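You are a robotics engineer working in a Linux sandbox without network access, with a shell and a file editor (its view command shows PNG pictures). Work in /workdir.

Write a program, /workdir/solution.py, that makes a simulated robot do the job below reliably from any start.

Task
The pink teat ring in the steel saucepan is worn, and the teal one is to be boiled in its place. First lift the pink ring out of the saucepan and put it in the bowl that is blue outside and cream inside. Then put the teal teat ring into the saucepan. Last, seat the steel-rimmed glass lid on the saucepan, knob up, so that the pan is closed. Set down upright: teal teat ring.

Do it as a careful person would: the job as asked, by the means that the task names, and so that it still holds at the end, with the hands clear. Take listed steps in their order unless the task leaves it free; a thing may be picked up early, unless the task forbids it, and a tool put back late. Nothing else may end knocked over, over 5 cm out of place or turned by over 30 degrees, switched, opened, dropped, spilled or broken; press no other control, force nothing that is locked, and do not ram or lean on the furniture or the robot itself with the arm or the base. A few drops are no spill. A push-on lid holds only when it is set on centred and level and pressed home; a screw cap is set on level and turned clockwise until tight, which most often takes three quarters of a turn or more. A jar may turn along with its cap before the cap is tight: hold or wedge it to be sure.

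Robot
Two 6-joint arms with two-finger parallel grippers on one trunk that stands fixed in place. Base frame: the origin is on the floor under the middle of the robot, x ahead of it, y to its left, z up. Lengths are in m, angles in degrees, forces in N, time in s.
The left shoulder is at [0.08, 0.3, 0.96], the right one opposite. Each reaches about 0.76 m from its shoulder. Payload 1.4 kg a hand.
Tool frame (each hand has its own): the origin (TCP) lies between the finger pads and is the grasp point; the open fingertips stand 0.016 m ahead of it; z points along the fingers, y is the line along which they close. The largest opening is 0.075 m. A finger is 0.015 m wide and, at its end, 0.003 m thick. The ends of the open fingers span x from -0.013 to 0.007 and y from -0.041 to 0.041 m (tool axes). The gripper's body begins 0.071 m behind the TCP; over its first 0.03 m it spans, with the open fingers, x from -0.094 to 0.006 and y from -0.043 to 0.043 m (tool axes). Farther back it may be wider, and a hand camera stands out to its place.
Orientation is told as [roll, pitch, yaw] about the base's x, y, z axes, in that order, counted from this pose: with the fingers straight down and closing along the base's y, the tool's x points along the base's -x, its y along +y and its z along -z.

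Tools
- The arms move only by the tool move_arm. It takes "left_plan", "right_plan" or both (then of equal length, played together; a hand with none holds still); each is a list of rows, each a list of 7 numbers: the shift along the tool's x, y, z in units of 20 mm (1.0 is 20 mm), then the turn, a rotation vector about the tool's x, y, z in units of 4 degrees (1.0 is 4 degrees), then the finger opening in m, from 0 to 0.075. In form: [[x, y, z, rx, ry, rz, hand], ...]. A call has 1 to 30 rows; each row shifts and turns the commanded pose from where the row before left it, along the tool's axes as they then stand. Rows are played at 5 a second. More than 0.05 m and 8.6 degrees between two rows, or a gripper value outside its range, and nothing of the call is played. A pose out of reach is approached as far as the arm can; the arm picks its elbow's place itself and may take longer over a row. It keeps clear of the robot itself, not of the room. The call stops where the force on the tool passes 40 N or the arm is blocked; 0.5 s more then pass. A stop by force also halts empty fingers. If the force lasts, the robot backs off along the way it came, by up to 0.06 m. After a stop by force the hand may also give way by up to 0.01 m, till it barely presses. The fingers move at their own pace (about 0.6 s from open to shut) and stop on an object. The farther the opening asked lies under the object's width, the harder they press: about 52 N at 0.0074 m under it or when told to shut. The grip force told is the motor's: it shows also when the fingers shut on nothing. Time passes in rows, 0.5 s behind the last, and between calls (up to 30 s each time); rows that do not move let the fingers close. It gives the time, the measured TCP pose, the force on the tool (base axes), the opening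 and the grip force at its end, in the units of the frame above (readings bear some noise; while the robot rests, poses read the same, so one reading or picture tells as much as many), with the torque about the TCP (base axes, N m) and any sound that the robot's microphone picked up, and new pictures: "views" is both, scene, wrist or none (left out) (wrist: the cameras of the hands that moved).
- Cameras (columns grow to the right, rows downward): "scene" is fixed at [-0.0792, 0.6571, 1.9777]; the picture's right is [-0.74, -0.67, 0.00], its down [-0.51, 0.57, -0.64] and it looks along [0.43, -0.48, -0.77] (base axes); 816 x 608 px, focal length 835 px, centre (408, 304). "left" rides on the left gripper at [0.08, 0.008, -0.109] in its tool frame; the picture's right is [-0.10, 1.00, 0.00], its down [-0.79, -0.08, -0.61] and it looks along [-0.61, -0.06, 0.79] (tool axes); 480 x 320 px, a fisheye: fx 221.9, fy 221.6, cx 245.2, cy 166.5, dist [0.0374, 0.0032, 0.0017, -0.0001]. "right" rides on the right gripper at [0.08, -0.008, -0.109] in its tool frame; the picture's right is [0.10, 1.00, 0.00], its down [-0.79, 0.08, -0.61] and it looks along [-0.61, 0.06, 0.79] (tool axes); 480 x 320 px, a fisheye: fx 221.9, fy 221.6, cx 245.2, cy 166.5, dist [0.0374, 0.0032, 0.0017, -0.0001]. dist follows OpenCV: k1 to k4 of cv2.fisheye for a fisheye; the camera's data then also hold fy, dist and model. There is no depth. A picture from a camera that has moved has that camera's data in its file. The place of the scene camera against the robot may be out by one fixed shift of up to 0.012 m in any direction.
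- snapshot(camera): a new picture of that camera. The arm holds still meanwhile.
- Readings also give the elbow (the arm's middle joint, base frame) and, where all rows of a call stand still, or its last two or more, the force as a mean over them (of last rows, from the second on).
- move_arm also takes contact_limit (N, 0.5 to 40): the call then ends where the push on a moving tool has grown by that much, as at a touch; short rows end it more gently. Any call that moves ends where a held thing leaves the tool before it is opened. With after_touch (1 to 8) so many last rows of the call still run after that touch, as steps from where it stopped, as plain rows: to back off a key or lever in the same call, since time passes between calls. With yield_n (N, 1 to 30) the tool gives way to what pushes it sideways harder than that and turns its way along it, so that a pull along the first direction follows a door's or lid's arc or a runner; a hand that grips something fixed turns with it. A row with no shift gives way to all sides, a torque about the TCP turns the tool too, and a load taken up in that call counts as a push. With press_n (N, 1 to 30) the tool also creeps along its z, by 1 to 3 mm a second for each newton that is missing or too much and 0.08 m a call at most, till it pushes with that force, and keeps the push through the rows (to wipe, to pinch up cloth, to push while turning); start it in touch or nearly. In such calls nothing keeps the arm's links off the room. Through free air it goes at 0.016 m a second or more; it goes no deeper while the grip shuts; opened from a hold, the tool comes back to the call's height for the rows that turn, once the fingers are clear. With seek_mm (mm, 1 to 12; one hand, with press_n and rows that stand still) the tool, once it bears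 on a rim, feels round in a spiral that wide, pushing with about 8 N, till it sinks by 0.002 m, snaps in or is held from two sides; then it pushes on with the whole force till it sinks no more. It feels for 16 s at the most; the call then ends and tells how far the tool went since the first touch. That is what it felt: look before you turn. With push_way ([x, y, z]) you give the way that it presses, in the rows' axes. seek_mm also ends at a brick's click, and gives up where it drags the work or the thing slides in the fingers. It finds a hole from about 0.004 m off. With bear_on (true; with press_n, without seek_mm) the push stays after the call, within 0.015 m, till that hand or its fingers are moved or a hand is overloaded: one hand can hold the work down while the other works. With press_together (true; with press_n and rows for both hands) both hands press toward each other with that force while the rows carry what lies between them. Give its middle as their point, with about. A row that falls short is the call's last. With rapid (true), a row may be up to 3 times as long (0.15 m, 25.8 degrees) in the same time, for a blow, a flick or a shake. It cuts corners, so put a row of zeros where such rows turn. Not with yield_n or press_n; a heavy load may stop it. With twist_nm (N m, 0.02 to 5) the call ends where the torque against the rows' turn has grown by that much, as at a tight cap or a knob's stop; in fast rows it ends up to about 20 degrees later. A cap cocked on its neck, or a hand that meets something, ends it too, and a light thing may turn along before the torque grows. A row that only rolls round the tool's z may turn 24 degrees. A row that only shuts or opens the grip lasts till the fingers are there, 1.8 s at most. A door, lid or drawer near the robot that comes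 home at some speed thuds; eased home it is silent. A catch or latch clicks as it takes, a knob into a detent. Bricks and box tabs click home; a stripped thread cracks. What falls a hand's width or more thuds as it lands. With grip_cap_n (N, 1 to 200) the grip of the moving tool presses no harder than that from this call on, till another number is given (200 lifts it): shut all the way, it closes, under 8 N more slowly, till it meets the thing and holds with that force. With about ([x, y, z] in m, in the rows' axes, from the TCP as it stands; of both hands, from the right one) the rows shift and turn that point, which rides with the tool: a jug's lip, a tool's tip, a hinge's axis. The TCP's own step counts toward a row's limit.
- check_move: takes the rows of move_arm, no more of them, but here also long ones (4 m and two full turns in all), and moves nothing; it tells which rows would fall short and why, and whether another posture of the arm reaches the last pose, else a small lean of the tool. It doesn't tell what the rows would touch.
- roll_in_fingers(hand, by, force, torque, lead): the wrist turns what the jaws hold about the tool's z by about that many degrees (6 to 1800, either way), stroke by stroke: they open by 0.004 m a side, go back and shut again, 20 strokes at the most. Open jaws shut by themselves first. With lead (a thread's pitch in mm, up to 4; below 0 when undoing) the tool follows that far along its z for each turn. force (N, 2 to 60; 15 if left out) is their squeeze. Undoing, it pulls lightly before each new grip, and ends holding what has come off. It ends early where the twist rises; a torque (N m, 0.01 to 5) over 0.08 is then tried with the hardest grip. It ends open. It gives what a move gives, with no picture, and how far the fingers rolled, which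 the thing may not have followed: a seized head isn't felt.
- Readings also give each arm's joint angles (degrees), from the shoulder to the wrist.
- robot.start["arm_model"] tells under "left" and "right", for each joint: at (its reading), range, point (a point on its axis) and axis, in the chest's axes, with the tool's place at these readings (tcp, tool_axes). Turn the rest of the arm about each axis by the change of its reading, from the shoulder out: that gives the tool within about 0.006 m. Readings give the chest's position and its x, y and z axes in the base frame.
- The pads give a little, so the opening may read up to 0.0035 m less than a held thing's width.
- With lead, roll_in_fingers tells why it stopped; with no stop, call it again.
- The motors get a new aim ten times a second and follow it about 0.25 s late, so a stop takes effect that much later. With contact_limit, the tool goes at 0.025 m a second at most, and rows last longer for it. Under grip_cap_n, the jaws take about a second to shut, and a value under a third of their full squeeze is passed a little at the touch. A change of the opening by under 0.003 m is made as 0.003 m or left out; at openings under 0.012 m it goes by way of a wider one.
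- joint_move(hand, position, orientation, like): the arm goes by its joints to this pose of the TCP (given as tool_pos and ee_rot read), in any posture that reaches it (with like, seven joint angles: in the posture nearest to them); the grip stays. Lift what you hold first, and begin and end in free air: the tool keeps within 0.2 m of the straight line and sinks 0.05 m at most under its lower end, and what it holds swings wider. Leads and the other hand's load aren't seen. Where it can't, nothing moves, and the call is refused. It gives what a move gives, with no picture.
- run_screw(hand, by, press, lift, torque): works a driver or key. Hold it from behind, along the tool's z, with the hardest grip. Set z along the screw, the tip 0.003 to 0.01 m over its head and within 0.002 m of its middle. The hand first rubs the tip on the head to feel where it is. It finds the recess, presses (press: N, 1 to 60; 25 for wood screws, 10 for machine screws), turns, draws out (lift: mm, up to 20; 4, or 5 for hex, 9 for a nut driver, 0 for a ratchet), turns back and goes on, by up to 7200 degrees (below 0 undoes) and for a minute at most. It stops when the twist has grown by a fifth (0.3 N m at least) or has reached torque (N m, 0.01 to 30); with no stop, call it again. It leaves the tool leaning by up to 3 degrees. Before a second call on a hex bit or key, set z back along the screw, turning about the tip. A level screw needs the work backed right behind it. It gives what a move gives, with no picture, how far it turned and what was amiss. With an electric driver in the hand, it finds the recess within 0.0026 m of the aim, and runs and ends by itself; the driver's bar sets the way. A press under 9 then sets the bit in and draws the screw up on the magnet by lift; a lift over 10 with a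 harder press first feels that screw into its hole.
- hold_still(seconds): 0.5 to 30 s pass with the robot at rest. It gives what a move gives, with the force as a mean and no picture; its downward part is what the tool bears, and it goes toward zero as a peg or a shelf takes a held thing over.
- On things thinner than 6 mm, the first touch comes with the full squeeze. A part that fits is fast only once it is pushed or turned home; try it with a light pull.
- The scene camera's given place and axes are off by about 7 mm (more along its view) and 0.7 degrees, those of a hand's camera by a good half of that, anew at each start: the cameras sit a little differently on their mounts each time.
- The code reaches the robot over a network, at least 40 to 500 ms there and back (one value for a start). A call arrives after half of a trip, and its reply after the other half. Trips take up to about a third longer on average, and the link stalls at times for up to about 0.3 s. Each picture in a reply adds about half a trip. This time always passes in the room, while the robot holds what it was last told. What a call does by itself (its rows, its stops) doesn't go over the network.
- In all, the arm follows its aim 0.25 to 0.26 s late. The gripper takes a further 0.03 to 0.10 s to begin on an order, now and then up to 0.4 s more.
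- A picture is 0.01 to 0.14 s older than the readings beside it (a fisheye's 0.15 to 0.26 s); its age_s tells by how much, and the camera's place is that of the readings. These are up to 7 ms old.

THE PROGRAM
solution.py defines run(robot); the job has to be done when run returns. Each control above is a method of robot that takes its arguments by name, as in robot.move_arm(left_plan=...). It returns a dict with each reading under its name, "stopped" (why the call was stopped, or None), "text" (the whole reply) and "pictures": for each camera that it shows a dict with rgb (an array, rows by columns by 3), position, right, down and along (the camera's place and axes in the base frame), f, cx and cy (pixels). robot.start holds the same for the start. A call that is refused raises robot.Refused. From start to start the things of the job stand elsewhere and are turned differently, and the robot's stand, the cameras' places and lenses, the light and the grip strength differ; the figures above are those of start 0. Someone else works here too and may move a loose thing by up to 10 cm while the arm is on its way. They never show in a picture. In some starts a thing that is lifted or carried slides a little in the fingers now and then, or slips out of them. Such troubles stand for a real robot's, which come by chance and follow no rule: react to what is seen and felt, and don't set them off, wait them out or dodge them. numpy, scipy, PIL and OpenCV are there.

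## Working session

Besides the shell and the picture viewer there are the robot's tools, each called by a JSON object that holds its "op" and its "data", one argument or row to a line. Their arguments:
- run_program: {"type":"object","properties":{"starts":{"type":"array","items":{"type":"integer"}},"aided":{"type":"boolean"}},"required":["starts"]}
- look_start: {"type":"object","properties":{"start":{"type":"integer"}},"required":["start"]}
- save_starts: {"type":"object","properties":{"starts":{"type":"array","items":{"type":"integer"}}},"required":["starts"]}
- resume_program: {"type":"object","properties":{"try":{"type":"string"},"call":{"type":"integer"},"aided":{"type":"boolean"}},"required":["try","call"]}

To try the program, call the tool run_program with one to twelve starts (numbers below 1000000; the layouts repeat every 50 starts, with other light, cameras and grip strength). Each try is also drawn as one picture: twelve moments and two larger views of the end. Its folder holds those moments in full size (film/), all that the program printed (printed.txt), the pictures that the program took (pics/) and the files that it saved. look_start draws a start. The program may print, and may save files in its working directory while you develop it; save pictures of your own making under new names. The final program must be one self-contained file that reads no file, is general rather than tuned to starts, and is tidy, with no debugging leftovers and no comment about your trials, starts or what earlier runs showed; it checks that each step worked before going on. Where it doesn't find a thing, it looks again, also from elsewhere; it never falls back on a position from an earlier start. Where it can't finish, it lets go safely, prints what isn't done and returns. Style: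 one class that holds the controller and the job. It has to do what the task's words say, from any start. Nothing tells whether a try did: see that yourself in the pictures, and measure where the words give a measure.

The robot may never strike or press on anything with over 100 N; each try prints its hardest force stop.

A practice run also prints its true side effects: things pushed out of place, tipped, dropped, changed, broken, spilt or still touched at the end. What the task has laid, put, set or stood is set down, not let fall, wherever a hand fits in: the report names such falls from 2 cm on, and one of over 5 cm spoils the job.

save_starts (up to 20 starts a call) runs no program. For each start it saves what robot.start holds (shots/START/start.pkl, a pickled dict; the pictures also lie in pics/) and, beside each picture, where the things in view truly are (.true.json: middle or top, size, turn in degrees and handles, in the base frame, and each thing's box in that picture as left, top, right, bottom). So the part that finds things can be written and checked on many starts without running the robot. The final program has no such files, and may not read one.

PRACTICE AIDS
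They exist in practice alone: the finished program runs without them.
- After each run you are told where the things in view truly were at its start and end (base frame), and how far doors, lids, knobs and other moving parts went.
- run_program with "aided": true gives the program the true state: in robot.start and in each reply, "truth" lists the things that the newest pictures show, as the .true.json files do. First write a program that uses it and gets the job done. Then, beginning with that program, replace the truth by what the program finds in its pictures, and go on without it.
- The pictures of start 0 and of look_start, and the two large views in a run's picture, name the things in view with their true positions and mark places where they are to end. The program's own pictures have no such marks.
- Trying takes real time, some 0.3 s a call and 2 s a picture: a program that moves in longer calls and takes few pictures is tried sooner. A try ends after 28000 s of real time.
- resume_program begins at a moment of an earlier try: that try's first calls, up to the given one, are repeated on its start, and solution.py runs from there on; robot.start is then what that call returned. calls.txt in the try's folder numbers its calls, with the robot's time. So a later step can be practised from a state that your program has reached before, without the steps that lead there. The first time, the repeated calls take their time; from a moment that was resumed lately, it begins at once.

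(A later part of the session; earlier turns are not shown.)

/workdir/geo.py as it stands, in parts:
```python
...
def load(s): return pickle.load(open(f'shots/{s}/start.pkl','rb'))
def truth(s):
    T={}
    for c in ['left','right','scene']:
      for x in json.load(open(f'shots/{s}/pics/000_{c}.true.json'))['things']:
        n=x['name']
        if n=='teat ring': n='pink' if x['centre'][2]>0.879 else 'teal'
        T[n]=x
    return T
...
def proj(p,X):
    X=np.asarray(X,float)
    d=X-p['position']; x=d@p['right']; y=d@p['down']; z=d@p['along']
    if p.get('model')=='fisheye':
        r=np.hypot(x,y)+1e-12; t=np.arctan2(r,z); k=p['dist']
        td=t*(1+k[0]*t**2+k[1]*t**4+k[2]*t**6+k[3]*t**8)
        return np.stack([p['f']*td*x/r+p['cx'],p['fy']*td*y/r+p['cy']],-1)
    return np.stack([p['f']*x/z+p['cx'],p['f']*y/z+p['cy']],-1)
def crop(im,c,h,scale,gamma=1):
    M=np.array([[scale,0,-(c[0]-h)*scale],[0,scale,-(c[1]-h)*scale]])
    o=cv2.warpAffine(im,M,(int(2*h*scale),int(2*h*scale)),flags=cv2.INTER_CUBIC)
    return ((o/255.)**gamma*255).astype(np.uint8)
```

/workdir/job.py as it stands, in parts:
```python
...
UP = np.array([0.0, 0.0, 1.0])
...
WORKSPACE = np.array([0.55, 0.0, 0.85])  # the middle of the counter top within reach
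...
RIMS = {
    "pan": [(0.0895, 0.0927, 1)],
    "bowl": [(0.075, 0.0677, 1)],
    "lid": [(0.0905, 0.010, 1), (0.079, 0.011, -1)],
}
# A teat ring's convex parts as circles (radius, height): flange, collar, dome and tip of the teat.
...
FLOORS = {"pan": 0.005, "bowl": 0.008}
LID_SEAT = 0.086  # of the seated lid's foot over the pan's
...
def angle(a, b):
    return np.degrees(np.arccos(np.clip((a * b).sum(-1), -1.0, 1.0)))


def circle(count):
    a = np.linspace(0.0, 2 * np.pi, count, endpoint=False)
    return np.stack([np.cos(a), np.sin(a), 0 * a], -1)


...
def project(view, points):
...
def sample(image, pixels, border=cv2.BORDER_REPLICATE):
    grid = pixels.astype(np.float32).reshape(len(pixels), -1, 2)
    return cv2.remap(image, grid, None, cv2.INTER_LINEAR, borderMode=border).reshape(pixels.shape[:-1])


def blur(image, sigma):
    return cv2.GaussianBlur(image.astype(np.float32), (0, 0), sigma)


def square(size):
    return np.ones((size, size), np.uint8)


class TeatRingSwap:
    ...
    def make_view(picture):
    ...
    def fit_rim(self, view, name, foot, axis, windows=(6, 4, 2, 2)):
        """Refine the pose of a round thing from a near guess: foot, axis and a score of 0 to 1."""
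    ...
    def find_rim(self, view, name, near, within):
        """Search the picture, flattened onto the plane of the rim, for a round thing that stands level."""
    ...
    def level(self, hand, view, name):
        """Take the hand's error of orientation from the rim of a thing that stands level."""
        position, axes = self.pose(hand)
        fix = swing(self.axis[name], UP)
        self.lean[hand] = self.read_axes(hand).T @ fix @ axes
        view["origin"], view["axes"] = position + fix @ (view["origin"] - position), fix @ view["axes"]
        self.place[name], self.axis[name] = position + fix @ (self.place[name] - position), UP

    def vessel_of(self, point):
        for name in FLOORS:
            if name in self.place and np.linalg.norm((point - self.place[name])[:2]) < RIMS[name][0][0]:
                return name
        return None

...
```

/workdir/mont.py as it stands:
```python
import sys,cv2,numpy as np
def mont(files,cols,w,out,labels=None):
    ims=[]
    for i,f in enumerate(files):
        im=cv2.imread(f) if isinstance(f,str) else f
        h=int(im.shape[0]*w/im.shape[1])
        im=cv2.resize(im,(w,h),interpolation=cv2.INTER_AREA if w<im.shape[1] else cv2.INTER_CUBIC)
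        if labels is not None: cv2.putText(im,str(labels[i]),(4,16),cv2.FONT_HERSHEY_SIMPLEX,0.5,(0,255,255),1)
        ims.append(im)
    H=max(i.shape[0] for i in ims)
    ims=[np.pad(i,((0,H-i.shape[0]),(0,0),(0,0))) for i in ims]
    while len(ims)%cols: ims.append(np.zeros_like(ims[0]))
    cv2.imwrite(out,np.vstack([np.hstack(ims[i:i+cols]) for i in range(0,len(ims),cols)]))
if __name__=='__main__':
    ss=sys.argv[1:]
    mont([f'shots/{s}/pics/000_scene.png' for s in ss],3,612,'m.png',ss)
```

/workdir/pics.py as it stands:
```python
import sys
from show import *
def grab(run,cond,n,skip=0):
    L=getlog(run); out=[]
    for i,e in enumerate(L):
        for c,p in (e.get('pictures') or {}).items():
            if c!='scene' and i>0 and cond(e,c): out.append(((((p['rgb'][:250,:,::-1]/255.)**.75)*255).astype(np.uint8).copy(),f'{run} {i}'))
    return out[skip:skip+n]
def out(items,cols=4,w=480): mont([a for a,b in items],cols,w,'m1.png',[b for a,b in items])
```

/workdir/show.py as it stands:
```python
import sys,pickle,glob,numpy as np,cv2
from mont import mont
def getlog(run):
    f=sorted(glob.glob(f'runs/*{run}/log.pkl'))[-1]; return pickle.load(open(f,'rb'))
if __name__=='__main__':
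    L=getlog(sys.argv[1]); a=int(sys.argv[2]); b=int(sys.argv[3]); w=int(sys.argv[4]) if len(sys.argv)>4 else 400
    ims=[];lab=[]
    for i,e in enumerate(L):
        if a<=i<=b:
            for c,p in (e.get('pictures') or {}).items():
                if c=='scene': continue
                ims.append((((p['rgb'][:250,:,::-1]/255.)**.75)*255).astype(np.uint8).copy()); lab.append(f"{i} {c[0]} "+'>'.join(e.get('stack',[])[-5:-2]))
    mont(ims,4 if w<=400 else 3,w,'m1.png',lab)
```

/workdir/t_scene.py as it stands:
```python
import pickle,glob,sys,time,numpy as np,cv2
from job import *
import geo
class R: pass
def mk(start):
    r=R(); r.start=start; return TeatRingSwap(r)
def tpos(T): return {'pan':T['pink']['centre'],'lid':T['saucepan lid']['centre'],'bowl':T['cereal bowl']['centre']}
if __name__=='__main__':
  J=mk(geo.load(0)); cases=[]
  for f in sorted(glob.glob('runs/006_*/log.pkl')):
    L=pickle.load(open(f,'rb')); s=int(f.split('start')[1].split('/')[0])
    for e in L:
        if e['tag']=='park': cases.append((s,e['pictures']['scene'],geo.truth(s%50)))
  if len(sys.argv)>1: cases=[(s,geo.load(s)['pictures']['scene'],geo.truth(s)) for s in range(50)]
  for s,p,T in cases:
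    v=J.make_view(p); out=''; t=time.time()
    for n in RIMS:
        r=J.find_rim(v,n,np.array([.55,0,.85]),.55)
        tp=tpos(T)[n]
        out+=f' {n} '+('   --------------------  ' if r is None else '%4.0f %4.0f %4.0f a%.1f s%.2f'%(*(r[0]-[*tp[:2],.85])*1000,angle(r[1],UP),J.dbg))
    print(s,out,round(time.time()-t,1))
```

```bash
cd /workdir && sed -n 255,440p job.py
```

```text
            good = seen & (peaks[best] > 0.15)

            def misfit(x):
                return np.r_[((outline(x)[0] - found) * normals).sum(1) * good, 0.3 * x / spread]

            x = least_squares(misfit, x, loss="cauchy", f_scale=0.6, x_scale=spread, max_nfev=12).x
        return x, seen, good & (np.abs(misfit(x)[:len(good)]) < 0.8)

    def fit_mount(self, hand):
        """Correct the camera's place on the hand from the dark fingers against a bright wall."""
        view = self.look(hand)
        tone = view["tone"]
        origin, axes = self.mount[hand]
        edges = FINGER_EDGES + [0.0, self.state[hand + "_finger_gap"] / 2, 0.0]
        edges = np.r_[edges, edges[:, ::-1] * [1, -1, 1]]
        along = np.linspace(0.1, 0.9, 10)[:, None, None]
        points = (edges[:, 0] * (1 - along) + edges[:, 1] * along).reshape(-1, 3)
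        ahead = points + 0.01 * np.tile(edges[:, 1] - edges[:, 0], (len(along), 1))

        def outline(x):
            moved = dict(view, origin=origin + x[:3], axes=turn(x[3:]) @ axes)
            pixels = project(moved, points)
            return pixels, unit(project(moved, ahead) - pixels) @ [[0.0, 1.0], [-1.0, 0.0]]

        def contrast(shift):
            pixels, normals = outline(np.r_[shift, 0.0, 0.0, 0.0])
            return np.tanh(sample(tone, pixels - 3 * normals) - sample(tone, pixels + 3 * normals)).sum()

        shifts = np.mgrid[-5:6, -5:6, -2:3].reshape(3, -1).T * [0.0025, 0.0025, 0.005] @ axes.T
        origin = origin + max(shifts, key=contrast)
        x, _, on_edge = self.fit_edges(view["grey"] / 25, np.ones_like(tone), outline,
                                       np.repeat([0.004, 0.006], 3), (6, 4, 2))
        if on_edge.mean() > 0.75:
            self.mount[hand] = (origin + x[:3], turn(x[3:]) @ axes)
        return on_edge.mean() > 0.75

    def fit_rim(self, view, name, foot, axis, windows=(6, 4, 2, 2)):
        """Refine the pose of a round thing from a near guess: foot, axis and a score of 0 to 1."""
        frame = swing(UP, axis)
        height = RIMS[name][0][1]
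        middle = foot + axis * height
        points = np.array([circle(120) * r + UP * (z - height) for r, z, _ in RIMS[name]])
        signs = np.array([sign for _, _, sign in RIMS[name]])[:, None, None]

        def outline(x):
            pixels = project(view, middle + x[:3] + points @ (frame @ turn([x[3], x[4], 0.0])).T)
            normals = unit(np.roll(pixels, -1, 1) - np.roll(pixels, 1, 1)) @ [[0.0, 1.0], [-1.0, 0.0]]
            return pixels.reshape(-1, 2), (normals * signs).reshape(-1, 2)

        spread = np.array([0.02, 0.02, 0.02, 0.08, 0.08])
        x, seen, on_edge = self.fit_edges(view["tone"], view["clear"], outline, spread, windows)
        axis = frame @ turn([x[3], x[4], 0.0]) @ UP
        score = on_edge.sum() / max(seen.sum(), 0.45 * len(seen))
        return middle + x[:3] - axis * height, axis, score

    def find_rim(self, view, name, near, within):
        """Search the picture, flattened onto the plane of the rim, for a round thing that stands level."""
        cell, (radius, height, _) = 0.002, RIMS[name][0]
        cells = int((within + radius) / cell) + 10
        grid = np.mgrid[-cells:cells + 1, -cells:cells + 1] * cell
        plane = np.dstack([*grid, 0 * grid[0] + height]) + near
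        pixels = project(view, plane)
        slope = np.array(np.gradient(blur(sample(view["tone"], pixels), 1.3)))
        slope *= sample(view["clear"], pixels, cv2.BORDER_CONSTANT) / (np.hypot(*slope) + 0.12)
        offsets = np.mgrid[-60:61, -60:61] * cell
        distance = np.hypot(*offsets) + 1e-9
        above = view["origin"][2] - plane[0, 0, 2]
        guesses = []
        for scale in np.arange(0.85, 1.16, 0.03):
            if abs(above / scale - above) > 0.035:
                continue
            band = sum(-sign * np.exp(-0.5 * ((distance - r * scale) / 0.0015) ** 2) for r, _, sign in RIMS[name])
            kernels = (offsets / distance * band / np.abs(band).sum()).astype(np.float32)
            score = sum(cv2.filter2D(s, -1, k, borderType=cv2.BORDER_CONSTANT) for s, k in zip(slope, kernels))
            peak = (score == cv2.dilate(score, square(15))) & (np.hypot(*grid) < within)
            guesses += [(value, view["origin"] + (point - view["origin"]) / scale - UP * height)
                        for value, point in zip(score[peak], plane[peak])]
        best, top_score = None, 0.48
        for _, guess in sorted(guesses, key=lambda g: -g[0])[:6]:
            foot, axis, score = self.fit_rim(view, name, guess, UP)
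            inside = sample(view["grey"], project(view, foot + axis * height + circle(40) * radius * 0.8))
            outside = sample(view["grey"], project(view, foot + axis * height + circle(40) * radius * 1.2))
            if name == "bowl" and np.median(inside) < 1.5 * np.median(outside):
                continue
            if score > top_score and abs(foot[2] - near[2]) < 0.04 and angle(axis, UP) < 12:
                best, top_score = (foot, axis), score
            if top_score > 0.8:
                break
        self.dbg = top_score
        return best

    @staticmethod
    def collar_blobs(view, name):
        """The patches of a collar's colour, the most colourful first, each as a soft mask."""
        rgb = blur(view["rgb"], 0.7)
        lit = rgb[view["grey"] > 30]
        rgb /= np.median(lit / lit.mean(-1, keepdims=True), axis=0)
        hue = cv2.cvtColor(rgb / 255, cv2.COLOR_RGB2HSV)[..., 0]
        chroma = rgb @ np.float32(COLOURS[name][1])
        purity = chroma / (view["grey"] + 15) * (np.abs((hue - COLOURS[name][0] + 180) % 360 - 180) < 22)
        core = (purity > 0.15) & (purity > 0.5 * cv2.dilate(purity, square(21)))
        core = cv2.morphologyEx(core.astype(np.uint8), cv2.MORPH_OPEN, square(3))
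        count, labels = cv2.connectedComponents(cv2.dilate(core, square(3)))
        soft = np.clip(1.2 * chroma / np.maximum(cv2.dilate(chroma, square(5)), 6) - 0.15, 0, 1)
        soft = np.maximum(soft, cv2.erode(core, square(5)))
        weight = np.bincount(labels.ravel(), (core * purity ** 3 * view["clear"]).ravel(), count)
        return [soft * (labels == i) for i in np.argsort(-weight)[:5] if weight[i] > 0.15]

    @staticmethod
    def fit_ring(view, blob, foot, axis, spread):
        """Fit a ring's outline to a patch of colour: foot, axis and their overlap from 0 to 1.

        spread is how far the guess may be out: in x, y and z, and in its lean.
        """
        rows, columns = np.nonzero(blob)
        stride = 1 + len(rows) // 2000
        rows, columns = np.mgrid[max(rows.min() - 8, 0):min(rows.max() + 9, blob.shape[0]):stride,
                                 max(columns.min() - 8, 0):min(columns.max() + 9, blob.shape[1]):stride]
        keep = view["clear"][rows, columns] > 0.5
        rows, columns = rows[keep], columns[keep]
        ways = circle(32)[:, :2].T
        extents, seen = np.c_[columns, rows] @ ways, blob[rows, columns]
        parts = [np.concatenate([circle(24) * r + UP * (z - 0.01) for r, z in part]) for part in RING_PARTS]
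        frame, middle, spread = swing(UP, axis), foot + 0.01 * axis, np.array([*spread, spread[-1]])

        def drawn(x, softness):
            axes = frame @ turn([x[3], x[4], 0.0])
            cover = []
            for part in parts:
                hull = (project(view, middle + x[:3] + part @ axes.T) @ ways).max(0)
                cover.append(0.5 - 0.5 * np.tanh((extents - hull).max(1) / softness))
            in_front = np.clip((view["origin"] - middle) @ axes[:, 2] / 0.02, 0.0, 1.0)
            return np.maximum(*cover[:2]) * (1 - in_front * np.maximum(*cover[2:]))

        x = np.zeros(5)
        for softness in (3.0, 1.3):
            x = least_squares(lambda x: np.r_[drawn(x, softness) - seen, 0.7 * x / spread], x,
                              x_scale=[0.002, 0.002, 0.002, 0.1, 0.1], max_nfev=15, ftol=1e-3).x
        cover = drawn(x, 1.3)
        axis = frame @ turn([x[3], x[4], 0.0]) @ UP
        overlap = np.minimum(cover, seen).sum() / max(np.maximum(cover, seen).sum(), 1.0)
        return middle + x[:3] - 0.01 * axis, axis, overlap

    # ------------------------------------------------------------------ finding things

    def see_rim(self, view, name, within):
        """Update the place of the pan, the bowl or the lid from a picture."""
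        near, found = self.place.get(name, WORKSPACE), None
        if view["origin"][2] < near[2] + RIMS[name][0][1] + 0.02:
            self.dbg = 0
            return False
        if name in self.place:
            foot, axis, score = self.fit_rim(view, name, near, UP)
            if score > 0.65 and angle(axis, UP) < 8 and np.linalg.norm(foot - near) < 0.015:
                found = foot, axis
            self.dbg = score
        found = found or self.find_rim(view, name, near, within)
        if found:
            self.place[name], self.axis[name] = found
        return found is not None

    def level(self, hand, view, name):
        """Take the hand's error of orientation from the rim of a thing that stands level."""
        position, axes = self.pose(hand)
        fix = swing(self.axis[name], UP)
        self.lean[hand] = self.read_axes(hand).T @ fix @ axes
        view["origin"], view["axes"] = position + fix @ (view["origin"] - position), fix @ view["axes"]
        self.place[name], self.axis[name] = position + fix @ (self.place[name] - position), UP

    def vessel_of(self, point):
        for name in FLOORS:
            if name in self.place and np.linalg.norm((point - self.place[name])[:2]) < RIMS[name][0][0]:
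                return name
        return None

    def see_ring(self, view, name, within):
        """Update the place of a ring that rests on the counter, in the pan or in the bowl."""
        near = self.place.get(name, WORKSPACE)
        for blob in self.collar_blobs(view, name):
            moments = cv2.moments(blob)
            pixel = np.array([moments["m10"], moments["m01"]]) / moments["m00"]
            ground, doubt, clear = near[2], 0.02, view["clear"]
            for vessel in FLOORS.keys() & self.place.keys():
                radius, height, _ = RIMS[vessel][0]
                mouth = project(view, self.place[vessel] + circle(60) * (radius - 0.002) + UP * height)
                if cv2.pointPolygonTest(mouth.astype(np.float32), tuple(pixel), False) > 0:
```

```bash
cd /workdir && cat geo.py | head -60; time python t_scene.py all
```

```text
import pickle,json,numpy as np,cv2
from scipy.spatial.transform import Rotation as Rot
R0=np.diag([-1.,1,-1])
def load(s): return pickle.load(open(f'shots/{s}/start.pkl','rb'))
def truth(s):
    T={}
    for c in ['left','right','scene']:
      for x in json.load(open(f'shots/{s}/pics/000_{c}.true.json'))['things']:
        n=x['name']
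        if n=='teat ring': n='pink' if x['centre'][2]>0.879 else 'teal'
        T[n]=x
    return T
def rot(e): return Rot.from_euler('xyz',e,degrees=True).as_matrix()@R0
def proj(p,X):
    X=np.asarray(X,float)
    d=X-p['position']; x=d@p['right']; y=d@p['down']; z=d@p['along']
    if p.get('model')=='fisheye':
        r=np.hypot(x,y)+1e-12; t=np.arctan2(r,z); k=p['dist']
        td=t*(1+k[0]*t**2+k[1]*t**4+k[2]*t**6+k[3]*t**8)
        return np.stack([p['f']*td*x/r+p['cx'],p['fy']*td*y/r+p['cy']],-1)
    return np.stack([p['f']*x/z+p['cx'],p['f']*y/z+p['cy']],-1)
def crop(im,c,h,scale,gamma=1):
    M=np.array([[scale,0,-(c[0]-h)*scale],[0,scale,-(c[1]-h)*scale]])
    o=cv2.warpAffine(im,M,(int(2*h*scale),int(2*h*scale)),flags=cv2.INTER_CUBIC)
    return ((o/255.)**gamma*255).astype(np.uint8)
0  pan   -7   -4    6 a1.0 s0.85 bowl   -6  -10    4 a1.1 s1.00 lid   -5   -5   -2 a1.3 s0.67 0.8
1  pan   -8   -8    3 a0.4 s0.98 bowl  -15  -11   -7 a1.3 s0.81 lid   -9   -7    1 a0.6 s0.80 0.7
2  pan   22   -7   -6 a0.5 s0.98 bowl   26  -11  -11 a1.0 s1.00 lid   17   -8   -8 a0.3 s0.83 0.6
3  pan    7   -8   -8 a0.8 s0.99 bowl   10  -24  -18 a1.3 s0.93 lid    4  -10  -12 a0.3 s0.85 0.6
4  pan   -8    1   -1 a0.5 s0.97 bowl   -5   -5   -7 a0.5 s1.00 lid   -4   -1  -10 a0.7 s0.83 0.6
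5  pan    7    6   -1 a1.0 s0.96 bowl    3  -15  -23 a1.0 s0.95 lid    7    2   -8 a0.2 s0.82 0.6
6  pan  -15    8    7 a0.7 s0.84 bowl  -17    2   -2 a0.7 s0.86 lid  -11    7    6 a1.2 s0.83 0.4
7  pan    6   23    7 a1.2 s0.95 bowl   14   30   -8 a7.5 s0.76 lid    6   22   11 a0.9 s0.84 0.7
8  pan   27   -5    4 a0.8 s0.97 bowl   32    1   -5 a7.2 s0.69 lid   29   -6    3 a0.7 s0.90 0.7
9  pan  -16    9   -8 a0.4 s0.93 bowl  -20   10  -11 a0.9 s1.00 lid  -12    3  -15 a0.5 s0.81 0.5
10  pan   13   10    2 a0.2 s0.93 bowl   13  -11  -12 a1.7 s0.84 lid   11    4   -5 a0.2 s0.66 0.7
11  pan   -9   17    0 a1.3 s0.88 bowl   -9   14    2 a2.7 s0.82 lid  -10   15    4 a1.2 s0.85 0.5
12  pan   -3  -19    7 a0.2 s0.96 bowl   -2  -20    7 a0.3 s0.88 lid   -6  -20    6 a0.3 s0.76 0.6
13  pan   -3   -3   -8 a0.4 s0.93 bowl    0   -9    1 a1.5 s0.91 lid   -3   -7   -7 a0.5 s0.93 0.5
14  pan   -5   -6    3 a0.8 s0.98 bowl   -3  -10    0 a0.6 s0.98 lid   -4  -16  -13 a1.1 s0.85 0.3
15  pan  -10  -16    6 a1.1 s0.97 bowl  -14  -39   -4 a1.4 s0.88 lid  -12  -20   -2 a0.8 s0.76 0.7
16  pan   -6    3    7 a0.7 s0.97 bowl  -15  -13   -1 a0.9 s0.93 lid   -3   -0    2 a0.4 s0.88 0.7
17  pan   -5  -10    7 a1.2 s0.93 bowl   -7  -19    1 a0.8 s1.00 lid    1  -15    3 a1.4 s0.83 0.6
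18  pan   22   11   -0 a0.9 s0.98 bowl   22    7   -4 a1.0 s1.00 lid   16    7  -12 a1.0 s0.79 0.7
19  pan   27   -9   -2 a1.0 s0.92 bowl   32   11  -27 a9.8 s0.67 lid   28  -14    1 a1.3 s0.74 0.9
20  pan   -7    5  -10 a0.9 s0.97 bowl   -8    6  -14 a0.2 s0.88 lid  -11    3   -8 a0.5 s0.78 0.7
21  pan    5  -12    7 a0.5 s0.96 bowl    5  -22   -1 a1.2 s0.89 lid    3  -18   -6 a0.6 s0.56 0.7
22  pan    2  -17    6 a0.7 s0.98 bowl    1  -27    1 a1.1 s0.95 lid    2  -18    1 a0.6 s0.69 0.7
23  pan   -9   -3    0 a0.4 s0.97 bowl  -17    0  -11 a1.7 s0.88 lid   -8   -2    1 a0.9 s0.88 0.6
24  pan    0  -11   -7 a0.3 s0.98 bowl    --------------------   lid   -0  -11   -8 a0.8 s0.75 0.9
25  pan  -33 -204    8 a7.2 s0.53 bowl  -20   -6   -5 a0.7 s0.82 lid  -19   -2   -2 a0.2 s0.72 0.9
26  pan    2    2  -11 a0.2 s0.97 bowl   -1    3  -12 a0.6 s0.97 lid    3    2  -12 a0.4 s0.90 0.6
27  pan  -11    7   -5 a0.6 s0.99 bowl  -11    8   -7 a0.8 s1.00 lid  -12    3  -14 a2.4 s0.81 0.6
28  pan    2    0  -13 a1.1 s0.99 bowl   -2   -4  -17 a0.6 s1.00 lid    4   -3  -23 a0.2 s0.75 0.7
29  pan  -12    7   -8 a1.3 s0.97 bowl   -6   12  -20 a5.7 s0.83 lid  -13    6   -5 a0.7 s0.72 0.7
30  pan    1   -9    7 a0.8 s0.97 bowl   -2  -20   -4 a1.9 s0.94 lid    1   -9    1 a0.7 s0.68 0.6
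31  pan    0    7  -11 a1.4 s0.91 bowl   -4   -1  -26 a0.9 s1.00 lid    --------------------   0.7
32  pan    3   16   -3 a1.1 s0.96 bowl    3   18   -7 a1.5 s0.71 lid    5   21   -5 a0.9 s0.70 0.8
33  pan   -2   -6    1 a1.2 s0.98 bowl   -9   -6   -6 a0.4 s0.59 lid   -2   -6    1 a0.4 s0.87 0.7
34  pan   -9  -10   -6 a0.8 s0.98 bowl   -7  -19  -17 a1.3 s0.98 lid   -2  -10  -11 a1.5 s0.55 0.7
35  pan    2   -3  -21 a0.7 s0.97 bowl   43  289   28 a11.5 s0.64 lid   -5   -7  -22 a1.2 s0.73 0.5
36  pan    4    7  -10 a1.3 s0.97 bowl    8    6  -12 a5.7 s0.75 lid    0    4   -9 a1.1 s0.69 0.8
37  pan   18   -7    3 a1.5 s0.94 bowl   16   -5    5 a0.6 s1.00 lid   21  -15  -12 a2.9 s0.63 0.7
38  pan   -2   11   -8 a1.3 s0.97 bowl   -3    9  -13 a0.8 s0.98 lid    2   11   -8 a0.8 s0.91 0.6
39  pan   16  -16   -4 a0.9 s0.97 bowl   14  -17   -1 a1.3 s0.97 lid   17  -17   -6 a0.6 s0.97 0.6
40  pan   12   -1   -2 a1.3 s0.97 bowl   13  -14  -16 a0.7 s0.88 lid   13   -1    3 a1.7 s0.62 0.7
41  pan  -10   -7   -7 a0.6 s0.97 bowl  -10   -8  -10 a0.9 s1.00 lid   -8  -10  -13 a0.2 s0.86 0.6
42  pan   12   20   -2 a0.9 s0.97 bowl   15  -12  -31 a1.5 s0.98 lid    8   16   -7 a0.7 s0.82 0.6
43  pan   -4  -11  -12 a0.2 s0.99 bowl   -2  -25  -22 a0.7 s0.87 lid  -10  -15  -19 a0.6 s0.79 0.7
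44  pan  -16   14    4 a0.8 s0.95 bowl  -15   13    0 a0.7 s0.97 lid  -18   13    6 a0.6 s0.72 0.7
45  pan    4   -7    7 a0.6 s0.99 bowl   -6  -37   -6 a1.3 s0.96 lid    3  -10   -1 a1.0 s0.78 0.8
46  pan    8   -9   -3 a0.2 s0.97 bowl    8  -20  -13 a1.2 s1.00 lid   12  -15  -15 a1.5 s0.65 0.7
47  pan   -7   19    4 a1.2 s0.97 bowl   -2   15    2 a2.1 s0.97 lid  -11   20    7 a1.0 s0.93 0.6
48  pan    1    2    5 a0.7 s0.96 bowl   -6   -7   15 a4.5 s0.56 lid    3    5    2 a0.9 s0.67 0.8
49  pan   -9    1   12 a0.9 s0.97 bowl   -8   -9    7 a0.9 s0.99 lid  -15   -2    5 a1.2 s0.77 0.8
real	0m34.651s
user	0m34.106s
sys	0m0.859s
```

```bash
cd /workdir && sed -n 440,540p job.py
```

```text
                if cv2.pointPolygonTest(mouth.astype(np.float32), tuple(pixel), False) > 0:
                    ground, doubt = self.place[vessel][2] + FLOORS[vessel], 0.0002
                    clear = clear * cv2.fillPoly(np.zeros_like(clear), [mouth.round().astype(np.int32)], 1)
            sight = ray(view, pixel)
            eye = view["origin"] - UP * 0.012
            foot = eye + sight * (sight @ (near - eye))
            if clear is not view["clear"] or np.linalg.norm(foot - near) > 0.02:
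                foot = eye + sight * (ground - eye[2]) / min(sight[2], -0.05)
            if np.linalg.norm(foot - near) > within + 0.02:
                continue
            foot, axis, overlap = self.fit_ring(dict(view, clear=clear), blob, foot, UP, [0.05, 0.05, doubt, 0.002])
            self.dbg = overlap
            if overlap > 0.68 and abs(foot[2] - ground) < 0.04:
                self.place[name], self.axis[name] = foot, UP
                return True
        return False

    def see_held(self, hand, view):
        """Measure how the held thing sits in the fingers and mask it out; forget it if it is gone."""
        name, foot, axis = self.held
        position, axes = self.pose(hand)
        foot, axis = position + axes @ foot, axes @ axis
        if name in RIMS:
            fits = [self.fit_rim(view, name, foot, axis, (12, 8, 4, 2))]
        else:
            fits = [self.fit_ring(view, blob, foot, axis, [0.01, 0.01, 0.01, 0.3]) for blob in self.collar_blobs(view, name)]
        fits = [fit for fit in fits if fit[2] > 0.5]
        if self.state[hand + "_finger_gap"] < 0.003:
            self.held = None
            return
        if fits:
            foot, axis, score = max(fits, key=lambda fit: fit[2])
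            self.held = name, axes.T @ (foot - position), axes.T @ axis
            print("  held", np.round((foot + axis * GRIPS[name][0] - position) * 1000, 1), np.round(axis[:2] * 57, 1), "s%.2f" % score, self.state[hand + "_finger_gap"])
        else:
            print("  held not seen")
        frame = swing(UP, axis)
        if name in RIMS:
            band = [project(view, foot + (circle(60) * r + UP * z) @ frame.T) for r, z in ((0.093, 0.009), (0.076, 0.011))]
            cv2.fillPoly(view["clear"], [edge.astype(np.int32) for edge in band], 0)
        else:
            body = np.r_[circle(16) * 0.025, circle(16) * 0.022 + UP * 0.02, [UP * 0.055]] @ frame.T
            cv2.fillConvexPoly(view["clear"], cv2.convexHull(project(view, foot + body).astype(np.int32)), 0)

    def see(self, hand, name, within=0.15):
        """Look for a thing with a hand's camera from where the hand is."""
        view = self.look(hand)
        if self.held:
            self.see_held(hand, view)
        rim = name if name in RIMS else self.vessel_of(self.place[name])
        if rim:
            before = self.place[rim]
            if self.see_rim(view, rim, within):
                if rim != "lid" or not self.vessel_of(self.place[rim]):
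                    self.level(hand, view, rim)
                if rim == name:
                    return True
                self.place[name] = self.place[name] + self.place[rim] - before
        return name in COLOURS and self.see_ring(view, name, within)

    def survey(self):
        """Find everything in the fixed camera's picture."""
        view = self.overview()
        for name in RIMS:
            self.see_rim(view, name, 0.55)
        for name in COLOURS:
            self.see_ring(view, name, 0.55)

    def go_and_face(self, hand, point, ground, roll=0.0):
        """Move so that the hand's camera has a point in the clear part of its picture.

        A rolled hand looks more steeply into a vessel. A hand that holds something keeps its tilt.
        """
        choices = orientation(self.heading(hand, point), np.arange(24.0, 70.0, 2.0), roll)
        for axes in [self.carriage] if self.held else choices:
            camera = axes @ self.mount[hand][0]
            sight = axes @ [-0.34, -0.6 * axes[2, 1], 1.0]
            sight[2] = min(sight[2], -0.4)
            position = point - camera + sight * (ground + TRAVEL_HEIGHT + camera[2] - point[2]) / sight[2]
            if self.spare_reach(hand, position, axes) > 0.012:
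                break
        if np.linalg.norm(position - self.pose(hand)[0]) > 0.03 or np.abs(axes - self.pose(hand)[1]).max() > 0.2:
            self.move(hand, position, axes)

    def confirm(self, hand, name):
        """Look at a thing where it was last seen, from several sides if need be, until two looks agree."""
        rolls = [0.0, 75.0 * SIDE[hand], -75.0 * SIDE[hand]]
        for _ in range(8):
            before = self.place[name]
            rim = name if name in RIMS else self.vessel_of(before)
            point = self.place[rim] + UP * RIMS[rim][0][1] if rim else before + UP * 0.03
            self.go_and_face(hand, point, self.ground(name), rolls[0])
            seen = self.see(hand, name)
            print("locate", name, rolls[0], seen, "s%.2f" % self.dbg, np.round((self.place[name] - before) * 1000, 1))
            if seen and np.linalg.norm(self.place[name] - before) < 0.003:
                return True
            rolls = rolls if seen else rolls[1:]
            if not rolls:
                break
        return False
```

```bash
cd /workdir && cat > t_c.py <<'E'
import geo,numpy as np,cv2
from mont import mont
ims=[];lab=[]
for s in (25,35,24,31,48,33,0,6):
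    p=geo.load(s)['pictures']['scene']; T=geo.truth(s)
    c=geo.proj(p,[0.55,0.03,0.9])
    ims.append(geo.crop(p['rgb'][:,:,::-1].copy(),c,200,1.2)); lab.append(str(s))
mont(ims,4,480,'m1.png',lab)
E
python t_c.py
```

```text
(no output)
```

View /workdir/m1.png

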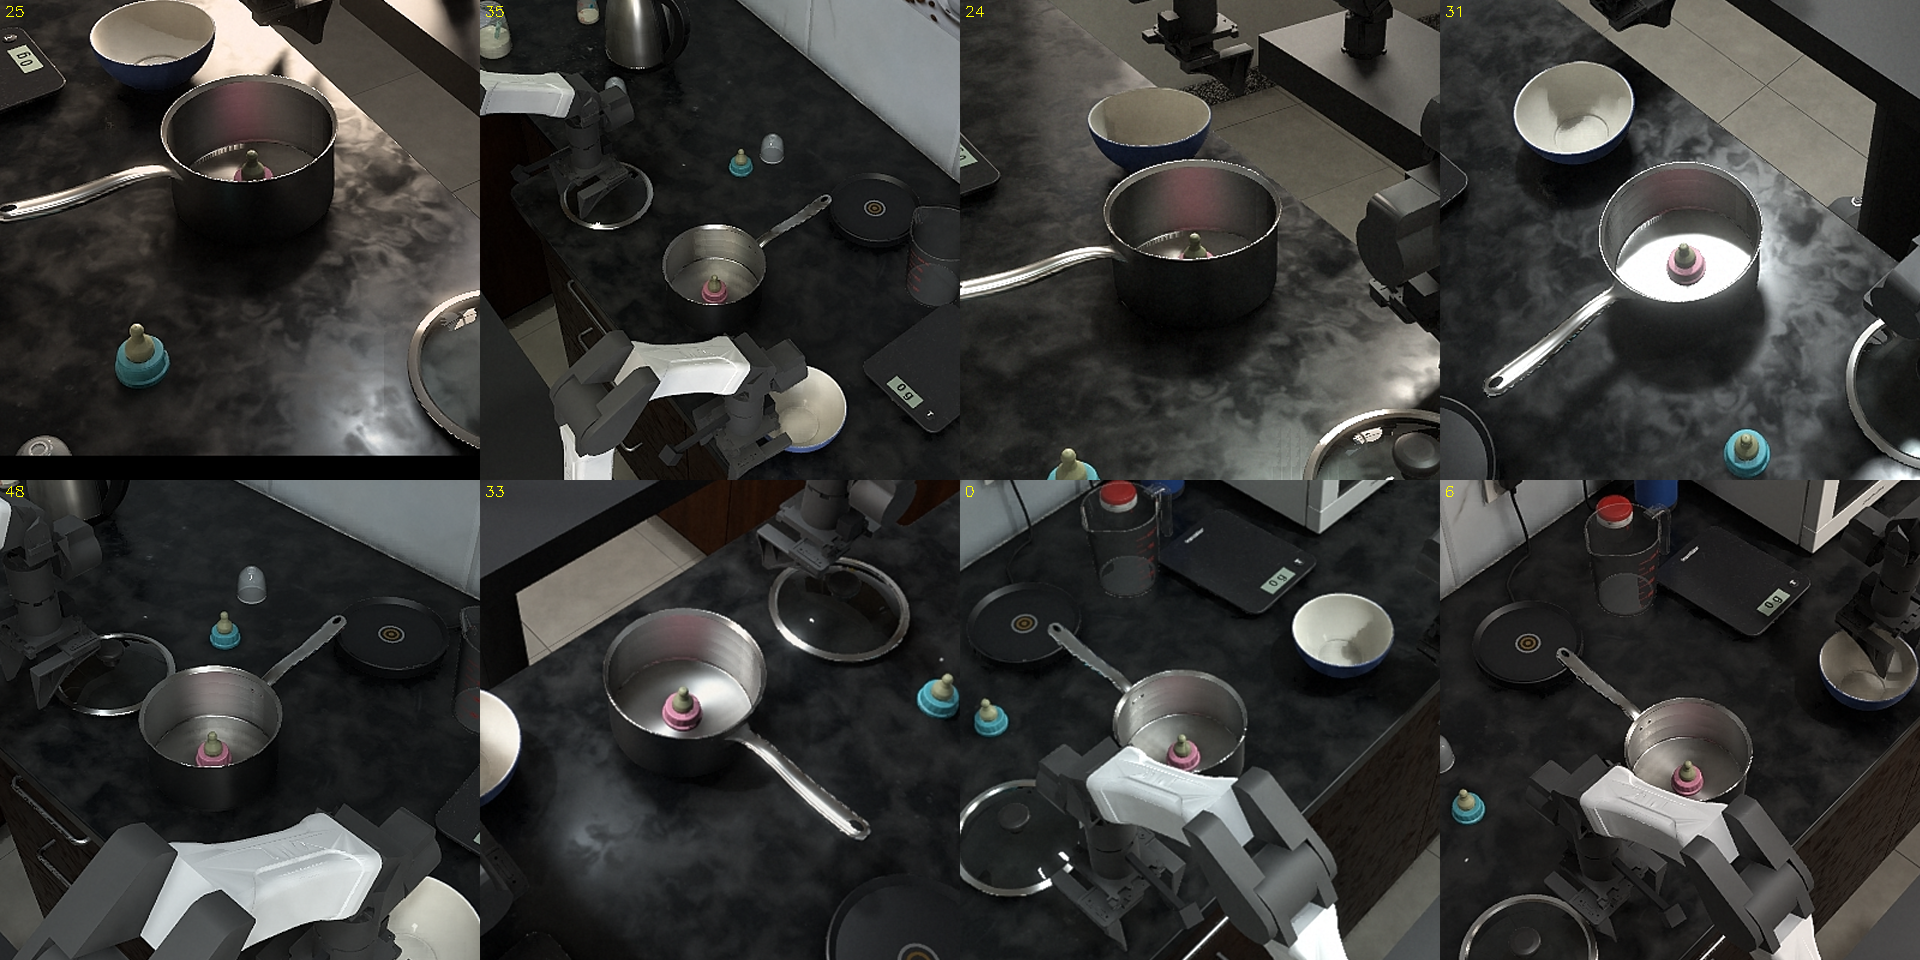

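```bash
cd /workdir && cp job.py v3.py && python - <<'E'
s=open('job.py').read()
a=s.index('    def find_rim(self'); b=s.index('    @staticmethod\n    def collar_blobs')
new='''    def find_rim(self, view, name, near, within):
        """Search the picture, flattened onto the plane of the rim, for a round thing that stands level."""
        cell, (radius, height, _) = 0.002, RIMS[name][0]
        cells = int((within + radius) / cell) + 10
        grid = np.mgrid[-cells:cells + 1, -cells:cells + 1] * cell
        plane = np.dstack([*grid, 0 * grid[0] + height]) + near
        pixels = project(view, plane)
        slope = np.array(np.gradient(blur(sample(view["tone"], pixels), 1.3)))
        slope *= sample(view["clear"], pixels, cv2.BORDER_CONSTANT) / (np.hypot(*slope) + 0.12)
        offsets = np.mgrid[-60:61, -60:61] * cell
        distance = np.hypot(*offsets) + 1e-9
        outward = offsets / distance
        above = view["origin"][2] - plane[0, 0, 2]
        guesses = []
        for scale in np.arange(0.85, 1.16, 0.03):
            if abs(above / scale - above) > 0.035:
                continue
            bands = np.array([-sign * np.exp(-0.5 * ((distance - r * scale) / 0.0015) ** 2) for r, _, sign in RIMS[name]])
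            # Squared slopes ignore which side is brighter, so that glare beside a rim does not hide it.
            kernels = np.r_[outward * bands.sum(0), squared(outward) * np.abs(bands).sum(0)] / np.abs(bands).sum()
            score = sum(cv2.filter2D(s, -1, k.astype(np.float32), borderType=cv2.BORDER_CONSTANT)
                        for s, k in zip(np.r_[slope, squared(slope)], kernels))
            peak = (score == cv2.dilate(score, square(15))) & (np.hypot(*grid) < within)
            guesses += [(value, view["origin"] + (point - view["origin"]) / scale - UP * height)
                        for value, point in zip(score[peak], plane[peak])]
        best, top_score = None, 0.48
        for _, guess in sorted(guesses, key=lambda g: -g[0])[:8]:
            foot, axis, score = self.fit_rim(view, name, guess, UP)
            if score > top_score and self.could_be(view, name, foot, axis):
                best, top_score = (foot, axis), score
            if top_score > 0.8:
                break
        self.dbg = top_score
        return best

    def could_be(self, view, name, foot, axis):
        """Whether a round edge at this pose can be the named thing, by its height, place and colours."""
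        vessel = self.vessel_of(foot)
        height = foot[2] - WORKSPACE[2] - (LID_SEAT if (name, vessel) == ("lid", "pan") else 0.0)
        if abs(height) > 0.035 or angle(axis, UP) > 12 or (name in FLOORS and vessel not in (None, name)):
            return False
        if name != "bowl" or name in self.place:
            return True
        radius, height, _ = RIMS[name][0]
        inside = sample(view["grey"], project(view, foot + UP * height + circle(40) * radius * 0.8))
        outside = sample(view["grey"], project(view, foot + UP * height + circle(40) * radius * 1.2))
        wall = np.concatenate([foot + circle(60) * radius * r + UP * height * z for r, z in ((1, 0.95), (0.95, 0.7), (0.85, 0.45))])
        red, green, blue = np.moveaxis(balanced(view), -1, 0)
        blueness = sample((blue - np.maximum(red, green)) / (view["grey"] + 15), project(view, wall))
        self.blue = (blueness > 0.2).mean(), np.median(inside) / np.median(outside)
        return np.median(inside) > 1.3 * np.median(outside) and (blueness > 0.2).mean() > 0.04

'''
s=s[:a]+new+s[b:]
s=s.replace('''        rgb = blur(view["rgb"], 0.7)
        lit = rgb[view["grey"] > 30]
        rgb /= np.median(lit / lit.mean(-1, keepdims=True), axis=0)
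        hue =''','''        rgb = balanced(view)
        hue =''')
s=s.replace('''def square(size):''','''def balanced(view):
    """A view's colours without the camera's colour cast."""
    rgb = blur(view["rgb"], 0.7)
    lit = rgb[view["grey"] > 30]
    return rgb / np.median(lit / lit.mean(-1, keepdims=True), axis=0)


def squared(v):
    """A field of plane vectors squared as complex numbers, so that opposite ones become equal."""
    return np.array([v[0] ** 2 - v[1] ** 2, 2 * v[0] * v[1]])


def square(size):''')
s=s.replace('''    "pan": [(0.0895, 0.0927, 1)],
    "bowl": [(0.075, 0.0677, 1)],
''','''    "bowl": [(0.075, 0.0677, 1)],
    "pan": [(0.0895, 0.0927, 1)],
''')
open('job.py','w').write(s)
s=open('t_scene.py').read()
s=s.replace("v=J.make_view(p); out=''","J.place={}; v=J.make_view(p); out=''").replace("        tp=tpos(T)[n]\n","        tp=tpos(T)[n]\n        if r: J.place[n]=r[0]\n        if n=='bowl': out+=' b%.2f c%.1f'%J.blue\n")
open('t_scene.py','w').write(s)
E
time python t_scene.py all
```

```text
0  b0.33 c5.9 bowl   -6  -10    4 a1.1 s1.00 pan   -7   -4    6 a1.0 s0.85 lid   -5   -5   -2 a1.3 s0.67 1.4
1  b0.20 c4.0 bowl  -15  -11   -7 a1.3 s0.81 pan   -8   -8    3 a0.4 s0.98 lid   -9   -7    1 a0.6 s0.80 1.1
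2  b0.35 c3.1 bowl   26  -11  -11 a1.0 s1.00 pan   22   -7   -6 a0.5 s0.98 lid   17   -8   -8 a0.3 s0.83 1.2
3  b0.38 c2.8 bowl   10  -24  -18 a1.3 s0.93 pan    7   -8   -8 a0.8 s0.99 lid    4  -10  -12 a0.3 s0.85 1.1
4  b0.30 c5.7 bowl   -5   -5   -7 a0.5 s1.00 pan   -8    1   -1 a0.5 s0.97 lid   -4   -1  -10 a0.7 s0.83 1.1
5  b0.31 c3.5 bowl    3  -15  -23 a1.0 s0.95 pan    7    6   -1 a1.0 s0.96 lid    7    2   -8 a0.2 s0.82 1.0
6  b0.29 c3.8 bowl  -17    2   -2 a0.7 s0.86 pan  -15    8    7 a0.8 s0.84 lid  -11    7    6 a1.2 s0.83 0.7
7  b0.14 c8.1 bowl   14   30   -8 a7.4 s0.78 pan    6   23    7 a1.2 s0.95 lid    6   22   11 a0.9 s0.84 1.3
8  b0.23 c6.9 bowl   32    1   -5 a7.2 s0.69 pan   27   -5    3 a0.9 s0.97 lid   29   -6    3 a0.7 s0.90 1.3
9  b0.29 c4.6 bowl  -20   10  -11 a0.9 s1.00 pan  -16    9   -8 a0.4 s0.93 lid  -12    3  -15 a0.5 s0.81 1.0
10  b0.32 c2.5 bowl   13  -11  -12 a1.7 s0.84 pan   13   10    2 a0.2 s0.93 lid   11    4   -5 a0.2 s0.66 1.3
11  b0.21 c6.6 bowl   -9   14    2 a2.7 s0.82 pan   -9   17    0 a1.3 s0.88 lid  -10   15    4 a1.2 s0.85 1.1
12  b0.31 c5.4 bowl   -2  -20    7 a0.3 s0.88 pan   -3  -19    7 a0.2 s0.96 lid   -6  -20    6 a0.3 s0.76 1.2
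13  b0.37 c9.2 bowl    0   -9    1 a1.5 s0.91 pan   -4   -2   -9 a0.4 s0.93 lid   -3   -7   -7 a0.5 s0.93 1.1
14  b0.28 c4.6 bowl   -3  -10    0 a0.6 s0.98 pan   -5   -6    3 a0.8 s0.98 lid   -4  -16  -13 a1.1 s0.85 0.5
15  b0.31 c2.7 bowl  -14  -39   -4 a1.4 s0.88 pan  -10  -16    6 a1.0 s0.97 lid  -12  -20   -2 a0.8 s0.77 1.4
16  b0.25 c3.5 bowl  -15  -13   -1 a0.9 s0.93 pan   -6    4    7 a0.7 s0.97 lid   -3   -0    2 a0.4 s0.88 1.3
17  b0.31 c4.7 bowl   -7  -19    1 a0.8 s1.00 pan   -5  -10    7 a1.2 s0.93 lid    1  -15    3 a1.4 s0.83 1.1
18  b0.36 c3.5 bowl   22    7   -4 a1.0 s1.00 pan   22   11   -0 a0.9 s0.98 lid   16    7  -12 a1.0 s0.79 1.3
19  b0.08 c5.4 bowl   31   10  -26 a9.5 s0.67 pan   27   -9   -2 a1.0 s0.92 lid   28  -14    1 a1.3 s0.74 1.5
20  b0.34 c4.5 bowl   -8    6  -14 a0.2 s0.88 pan   -7    5  -10 a0.9 s0.97 lid  -11    3   -8 a0.5 s0.78 1.3
21  b0.27 c2.4 bowl    5  -22   -1 a1.2 s0.89 pan    5  -12    7 a0.5 s0.96 lid    3  -18   -6 a0.6 s0.56 1.3
22  b0.37 c2.5 bowl    1  -27    1 a1.1 s0.95 pan    2  -17    6 a0.7 s0.98 lid    2  -18    1 a0.6 s0.69 1.3
23  b0.06 c5.9 bowl  -17    0  -11 a1.7 s0.88 pan   -9   -3    0 a0.4 s0.97 lid   -8   -2    1 a0.9 s0.88 1.2
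24  b0.33 c1.5 bowl   -4  -19  -14 a0.4 s0.90 pan    0  -11   -7 a0.3 s0.98 lid   -0  -11   -8 a0.8 s0.75 1.5
25  b0.32 c2.4 bowl  -20   -6   -5 a0.7 s0.82 pan  -18   -3   -1 a0.1 s0.70 lid  -19   -2   -2 a0.2 s0.72 1.5
26  b0.29 c8.8 bowl   -1    3  -12 a0.6 s0.97 pan    2    2  -11 a0.2 s0.97 lid    3    2  -12 a0.4 s0.90 1.1
27  b0.23 c3.6 bowl  -11    8   -7 a0.8 s1.00 pan  -11    7   -5 a0.6 s0.99 lid  -12    3  -14 a2.4 s0.81 1.1
28  b0.28 c4.0 bowl   -2   -4  -17 a0.6 s1.00 pan    2    0  -13 a1.1 s0.99 lid    4   -3  -23 a0.2 s0.75 1.3
29  b0.00 c8.5 bowl    --------------------   pan  -12    7   -8 a1.3 s0.97 lid  -13    7   -6 a0.6 s0.72 1.5
30  b0.33 c4.0 bowl   -2  -20   -4 a1.9 s0.94 pan    1   -9    7 a0.8 s0.97 lid    1   -9    1 a0.7 s0.68 1.3
31  b0.31 c4.3 bowl   -4   -1  -26 a0.9 s1.00 pan    0    7  -11 a1.4 s0.91 lid   77 -290   63 a1.4 s0.57 1.3
32  b0.24 c4.3 bowl    3   18   -7 a1.5 s0.72 pan    3   16   -3 a1.1 s0.97 lid    5   21   -5 a0.9 s0.70 1.5
33  b0.17 c3.5 bowl   -9   -6   -6 a0.4 s0.59 pan   -2   -6    1 a1.2 s0.98 lid   -2   -6    1 a0.4 s0.87 1.3
34  b0.32 c4.4 bowl   -7  -19  -17 a1.3 s0.98 pan   -9  -10   -6 a0.8 s0.98 lid   -2  -10  -11 a1.5 s0.55 1.4
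35  b0.00 c2.5 bowl    --------------------   pan    2   -3  -21 a0.7 s0.97 lid   -5   -7  -22 a1.2 s0.73 0.9
36  b0.23 c5.7 bowl    8    6  -12 a5.7 s0.75 pan    4    7  -10 a1.3 s0.97 lid    0    4   -9 a1.1 s0.69 1.4
37  b0.32 c5.6 bowl   16   -5    5 a0.6 s1.00 pan   18   -7    3 a1.5 s0.94 lid   21  -15  -12 a2.9 s0.63 1.4
38  b0.32 c9.4 bowl   -3    9  -13 a0.8 s0.98 pan   -2   11   -8 a1.3 s0.97 lid    2   11   -8 a0.8 s0.91 1.2
39  b0.16 c8.3 bowl   14  -17   -1 a1.3 s0.97 pan   16  -16   -4 a0.9 s0.97 lid   17  -17   -6 a0.6 s0.97 1.2
40  b0.30 c6.4 bowl   13  -14  -16 a0.7 s0.88 pan   12   -1   -2 a1.3 s0.97 lid   13   -1    2 a1.7 s0.62 1.3
41  b0.35 c4.3 bowl  -10   -8  -10 a0.9 s1.00 pan  -10   -7   -7 a0.6 s0.97 lid   -8  -10  -13 a0.1 s0.87 1.1
42  b0.34 c3.2 bowl   15  -12  -31 a1.5 s0.98 pan   12   20   -2 a0.9 s0.97 lid    8   16   -7 a0.7 s0.82 1.0
43  b0.33 c2.1 bowl   -3  -25  -22 a0.8 s0.87 pan   -4  -11  -12 a0.2 s0.99 lid  -10  -15  -18 a0.6 s0.79 1.5
44  b0.34 c9.8 bowl  -15   13    0 a0.7 s0.97 pan  -16   14    4 a0.9 s0.95 lid  -18   13    6 a0.6 s0.72 1.4
45  b0.42 c2.7 bowl   -6  -37   -6 a1.3 s0.96 pan    4   -7    7 a0.6 s0.99 lid    3  -10   -1 a1.0 s0.78 1.5
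46  b0.20 c3.5 bowl    8  -20  -13 a1.2 s1.00 pan    8   -9   -3 a0.2 s0.97 lid   12  -15  -15 a1.5 s0.65 1.3
47  b0.17 c7.1 bowl   -2   15    2 a2.1 s0.97 pan   -7   19    4 a1.2 s0.97 lid  -11   20    7 a1.0 s0.93 1.1
48  b0.00 c1.2 bowl   -6   -7   15 a4.4 s0.56 pan    1    2    5 a0.7 s0.96 lid    3    5    2 a0.9 s0.67 1.7
49  b0.38 c2.2 bowl   -8   -9    7 a0.9 s0.99 pan   -9    1   12 a0.9 s0.97 lid  -15   -2    5 a1.2 s0.77 1.5
real	1m3.392s
user	1m0.738s
sys	0m1.029s
```

```bash
cd /workdir && cat > t_c.py <<'E'
from pics import *
items=[]
for run in ('015_start0','015_start15','015_start17','015_start19','015_start40','014_start24','014_start37','014_start0'):
    L=getlog(run); idx=[i for i,e in enumerate(L) if (e.get('pictures') or {}).get('left') is not None]
    i=idx[-1]; p=L[i]['pictures']['left']; items.append((p['rgb'][:,:,::-1].copy(),f'{run} {i}'))
    g=grab(run,lambda e,c:c=='left' and 'put' in e['stack'] and 'locate' in e['stack'] and e['job']['held'] and e['job']['held'][0]=='lid',1)
    if len(items)<12 and g: items+=g
out(items[:12])
E
python t_c.py; grep -h "locate lid\|check lid" runs/015_*/out.txt | tail -40
```

```text
locate lid 0.0 True s0.93 [10.1  4.8 -2.9]
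locate lid 0.0 True s0.91 [ 0.3 -0.1 -0. ]
locate lid 0.0 True s0.88 [-0.2 -0.  -0.6]
check lid [ 72.4 241.1 -89.9] 0.0
locate lid 0.0 True s0.71 [-1.2 -2.5 -3.8]
locate lid 0.0 True s0.72 [ 0.2 -0.   0. ]
check lid [-1.  -2.5 -3.7] 1.3
locate lid 0.0 True s0.93 [13.5 23.6  0.4]
locate lid 0.0 True s0.93 [-0.  -0.  -0.1]
locate lid 0.0 True s0.94 [ 0.7 -0.6 -0.9]
check lid [-67.6 316.4 -89.5] 0.0
locate lid 0.0 True s0.72 [-2.   0.6 -1.2]
check lid [-2.   0.6 -1.2] 0.9
locate lid 0.0 True s0.90 [-0.1 14.5 -8.1]
locate lid 0.0 True s0.90 [-0.  -0.   0.1]
locate lid 0.0 True s0.95 [-0.6  0.5 -1.1]
check lid [ 88.7 302.6 -90.2] 0.0
locate lid 0.0 True s0.68 [-3. -3. -2.]
locate lid 0.0 True s0.67 [-0.1  0.1 -0.1]
check lid [-3.2 -2.9 -2.1] 1.1
locate lid 0.0 True s0.82 [-28.5  21.9  -7.3]
locate lid 0.0 True s0.91 [ 0.4  3.  -0.6]
locate lid 0.0 True s0.90 [ 0.1 -0.  -0.1]
locate lid 0.0 True s0.90 [ 0.1 -1.8  0.5]
check lid [-99.6 223.7 -87.1] 0.0
locate lid 0.0 True s0.73 [ 0.9 -0.  -0.9]
check lid [ 0.9 -0.  -0.9] 0.6
locate lid 0.0 True s0.89 [-16.    4.9   8.1]
locate lid 0.0 True s0.90 [ 0.1 -0.1 -0.1]
locate lid 0.0 True s0.93 [-0.3  0.8  0.4]
check lid [-99.2 320.2 -92.2] 0.0
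locate lid 0.0 True s0.68 [-0.9 -3.9 -4.9]
locate lid 0.0 True s0.67 [0.  0.1 0.1]
check lid [-0.9 -3.8 -4.8] 0.9
```

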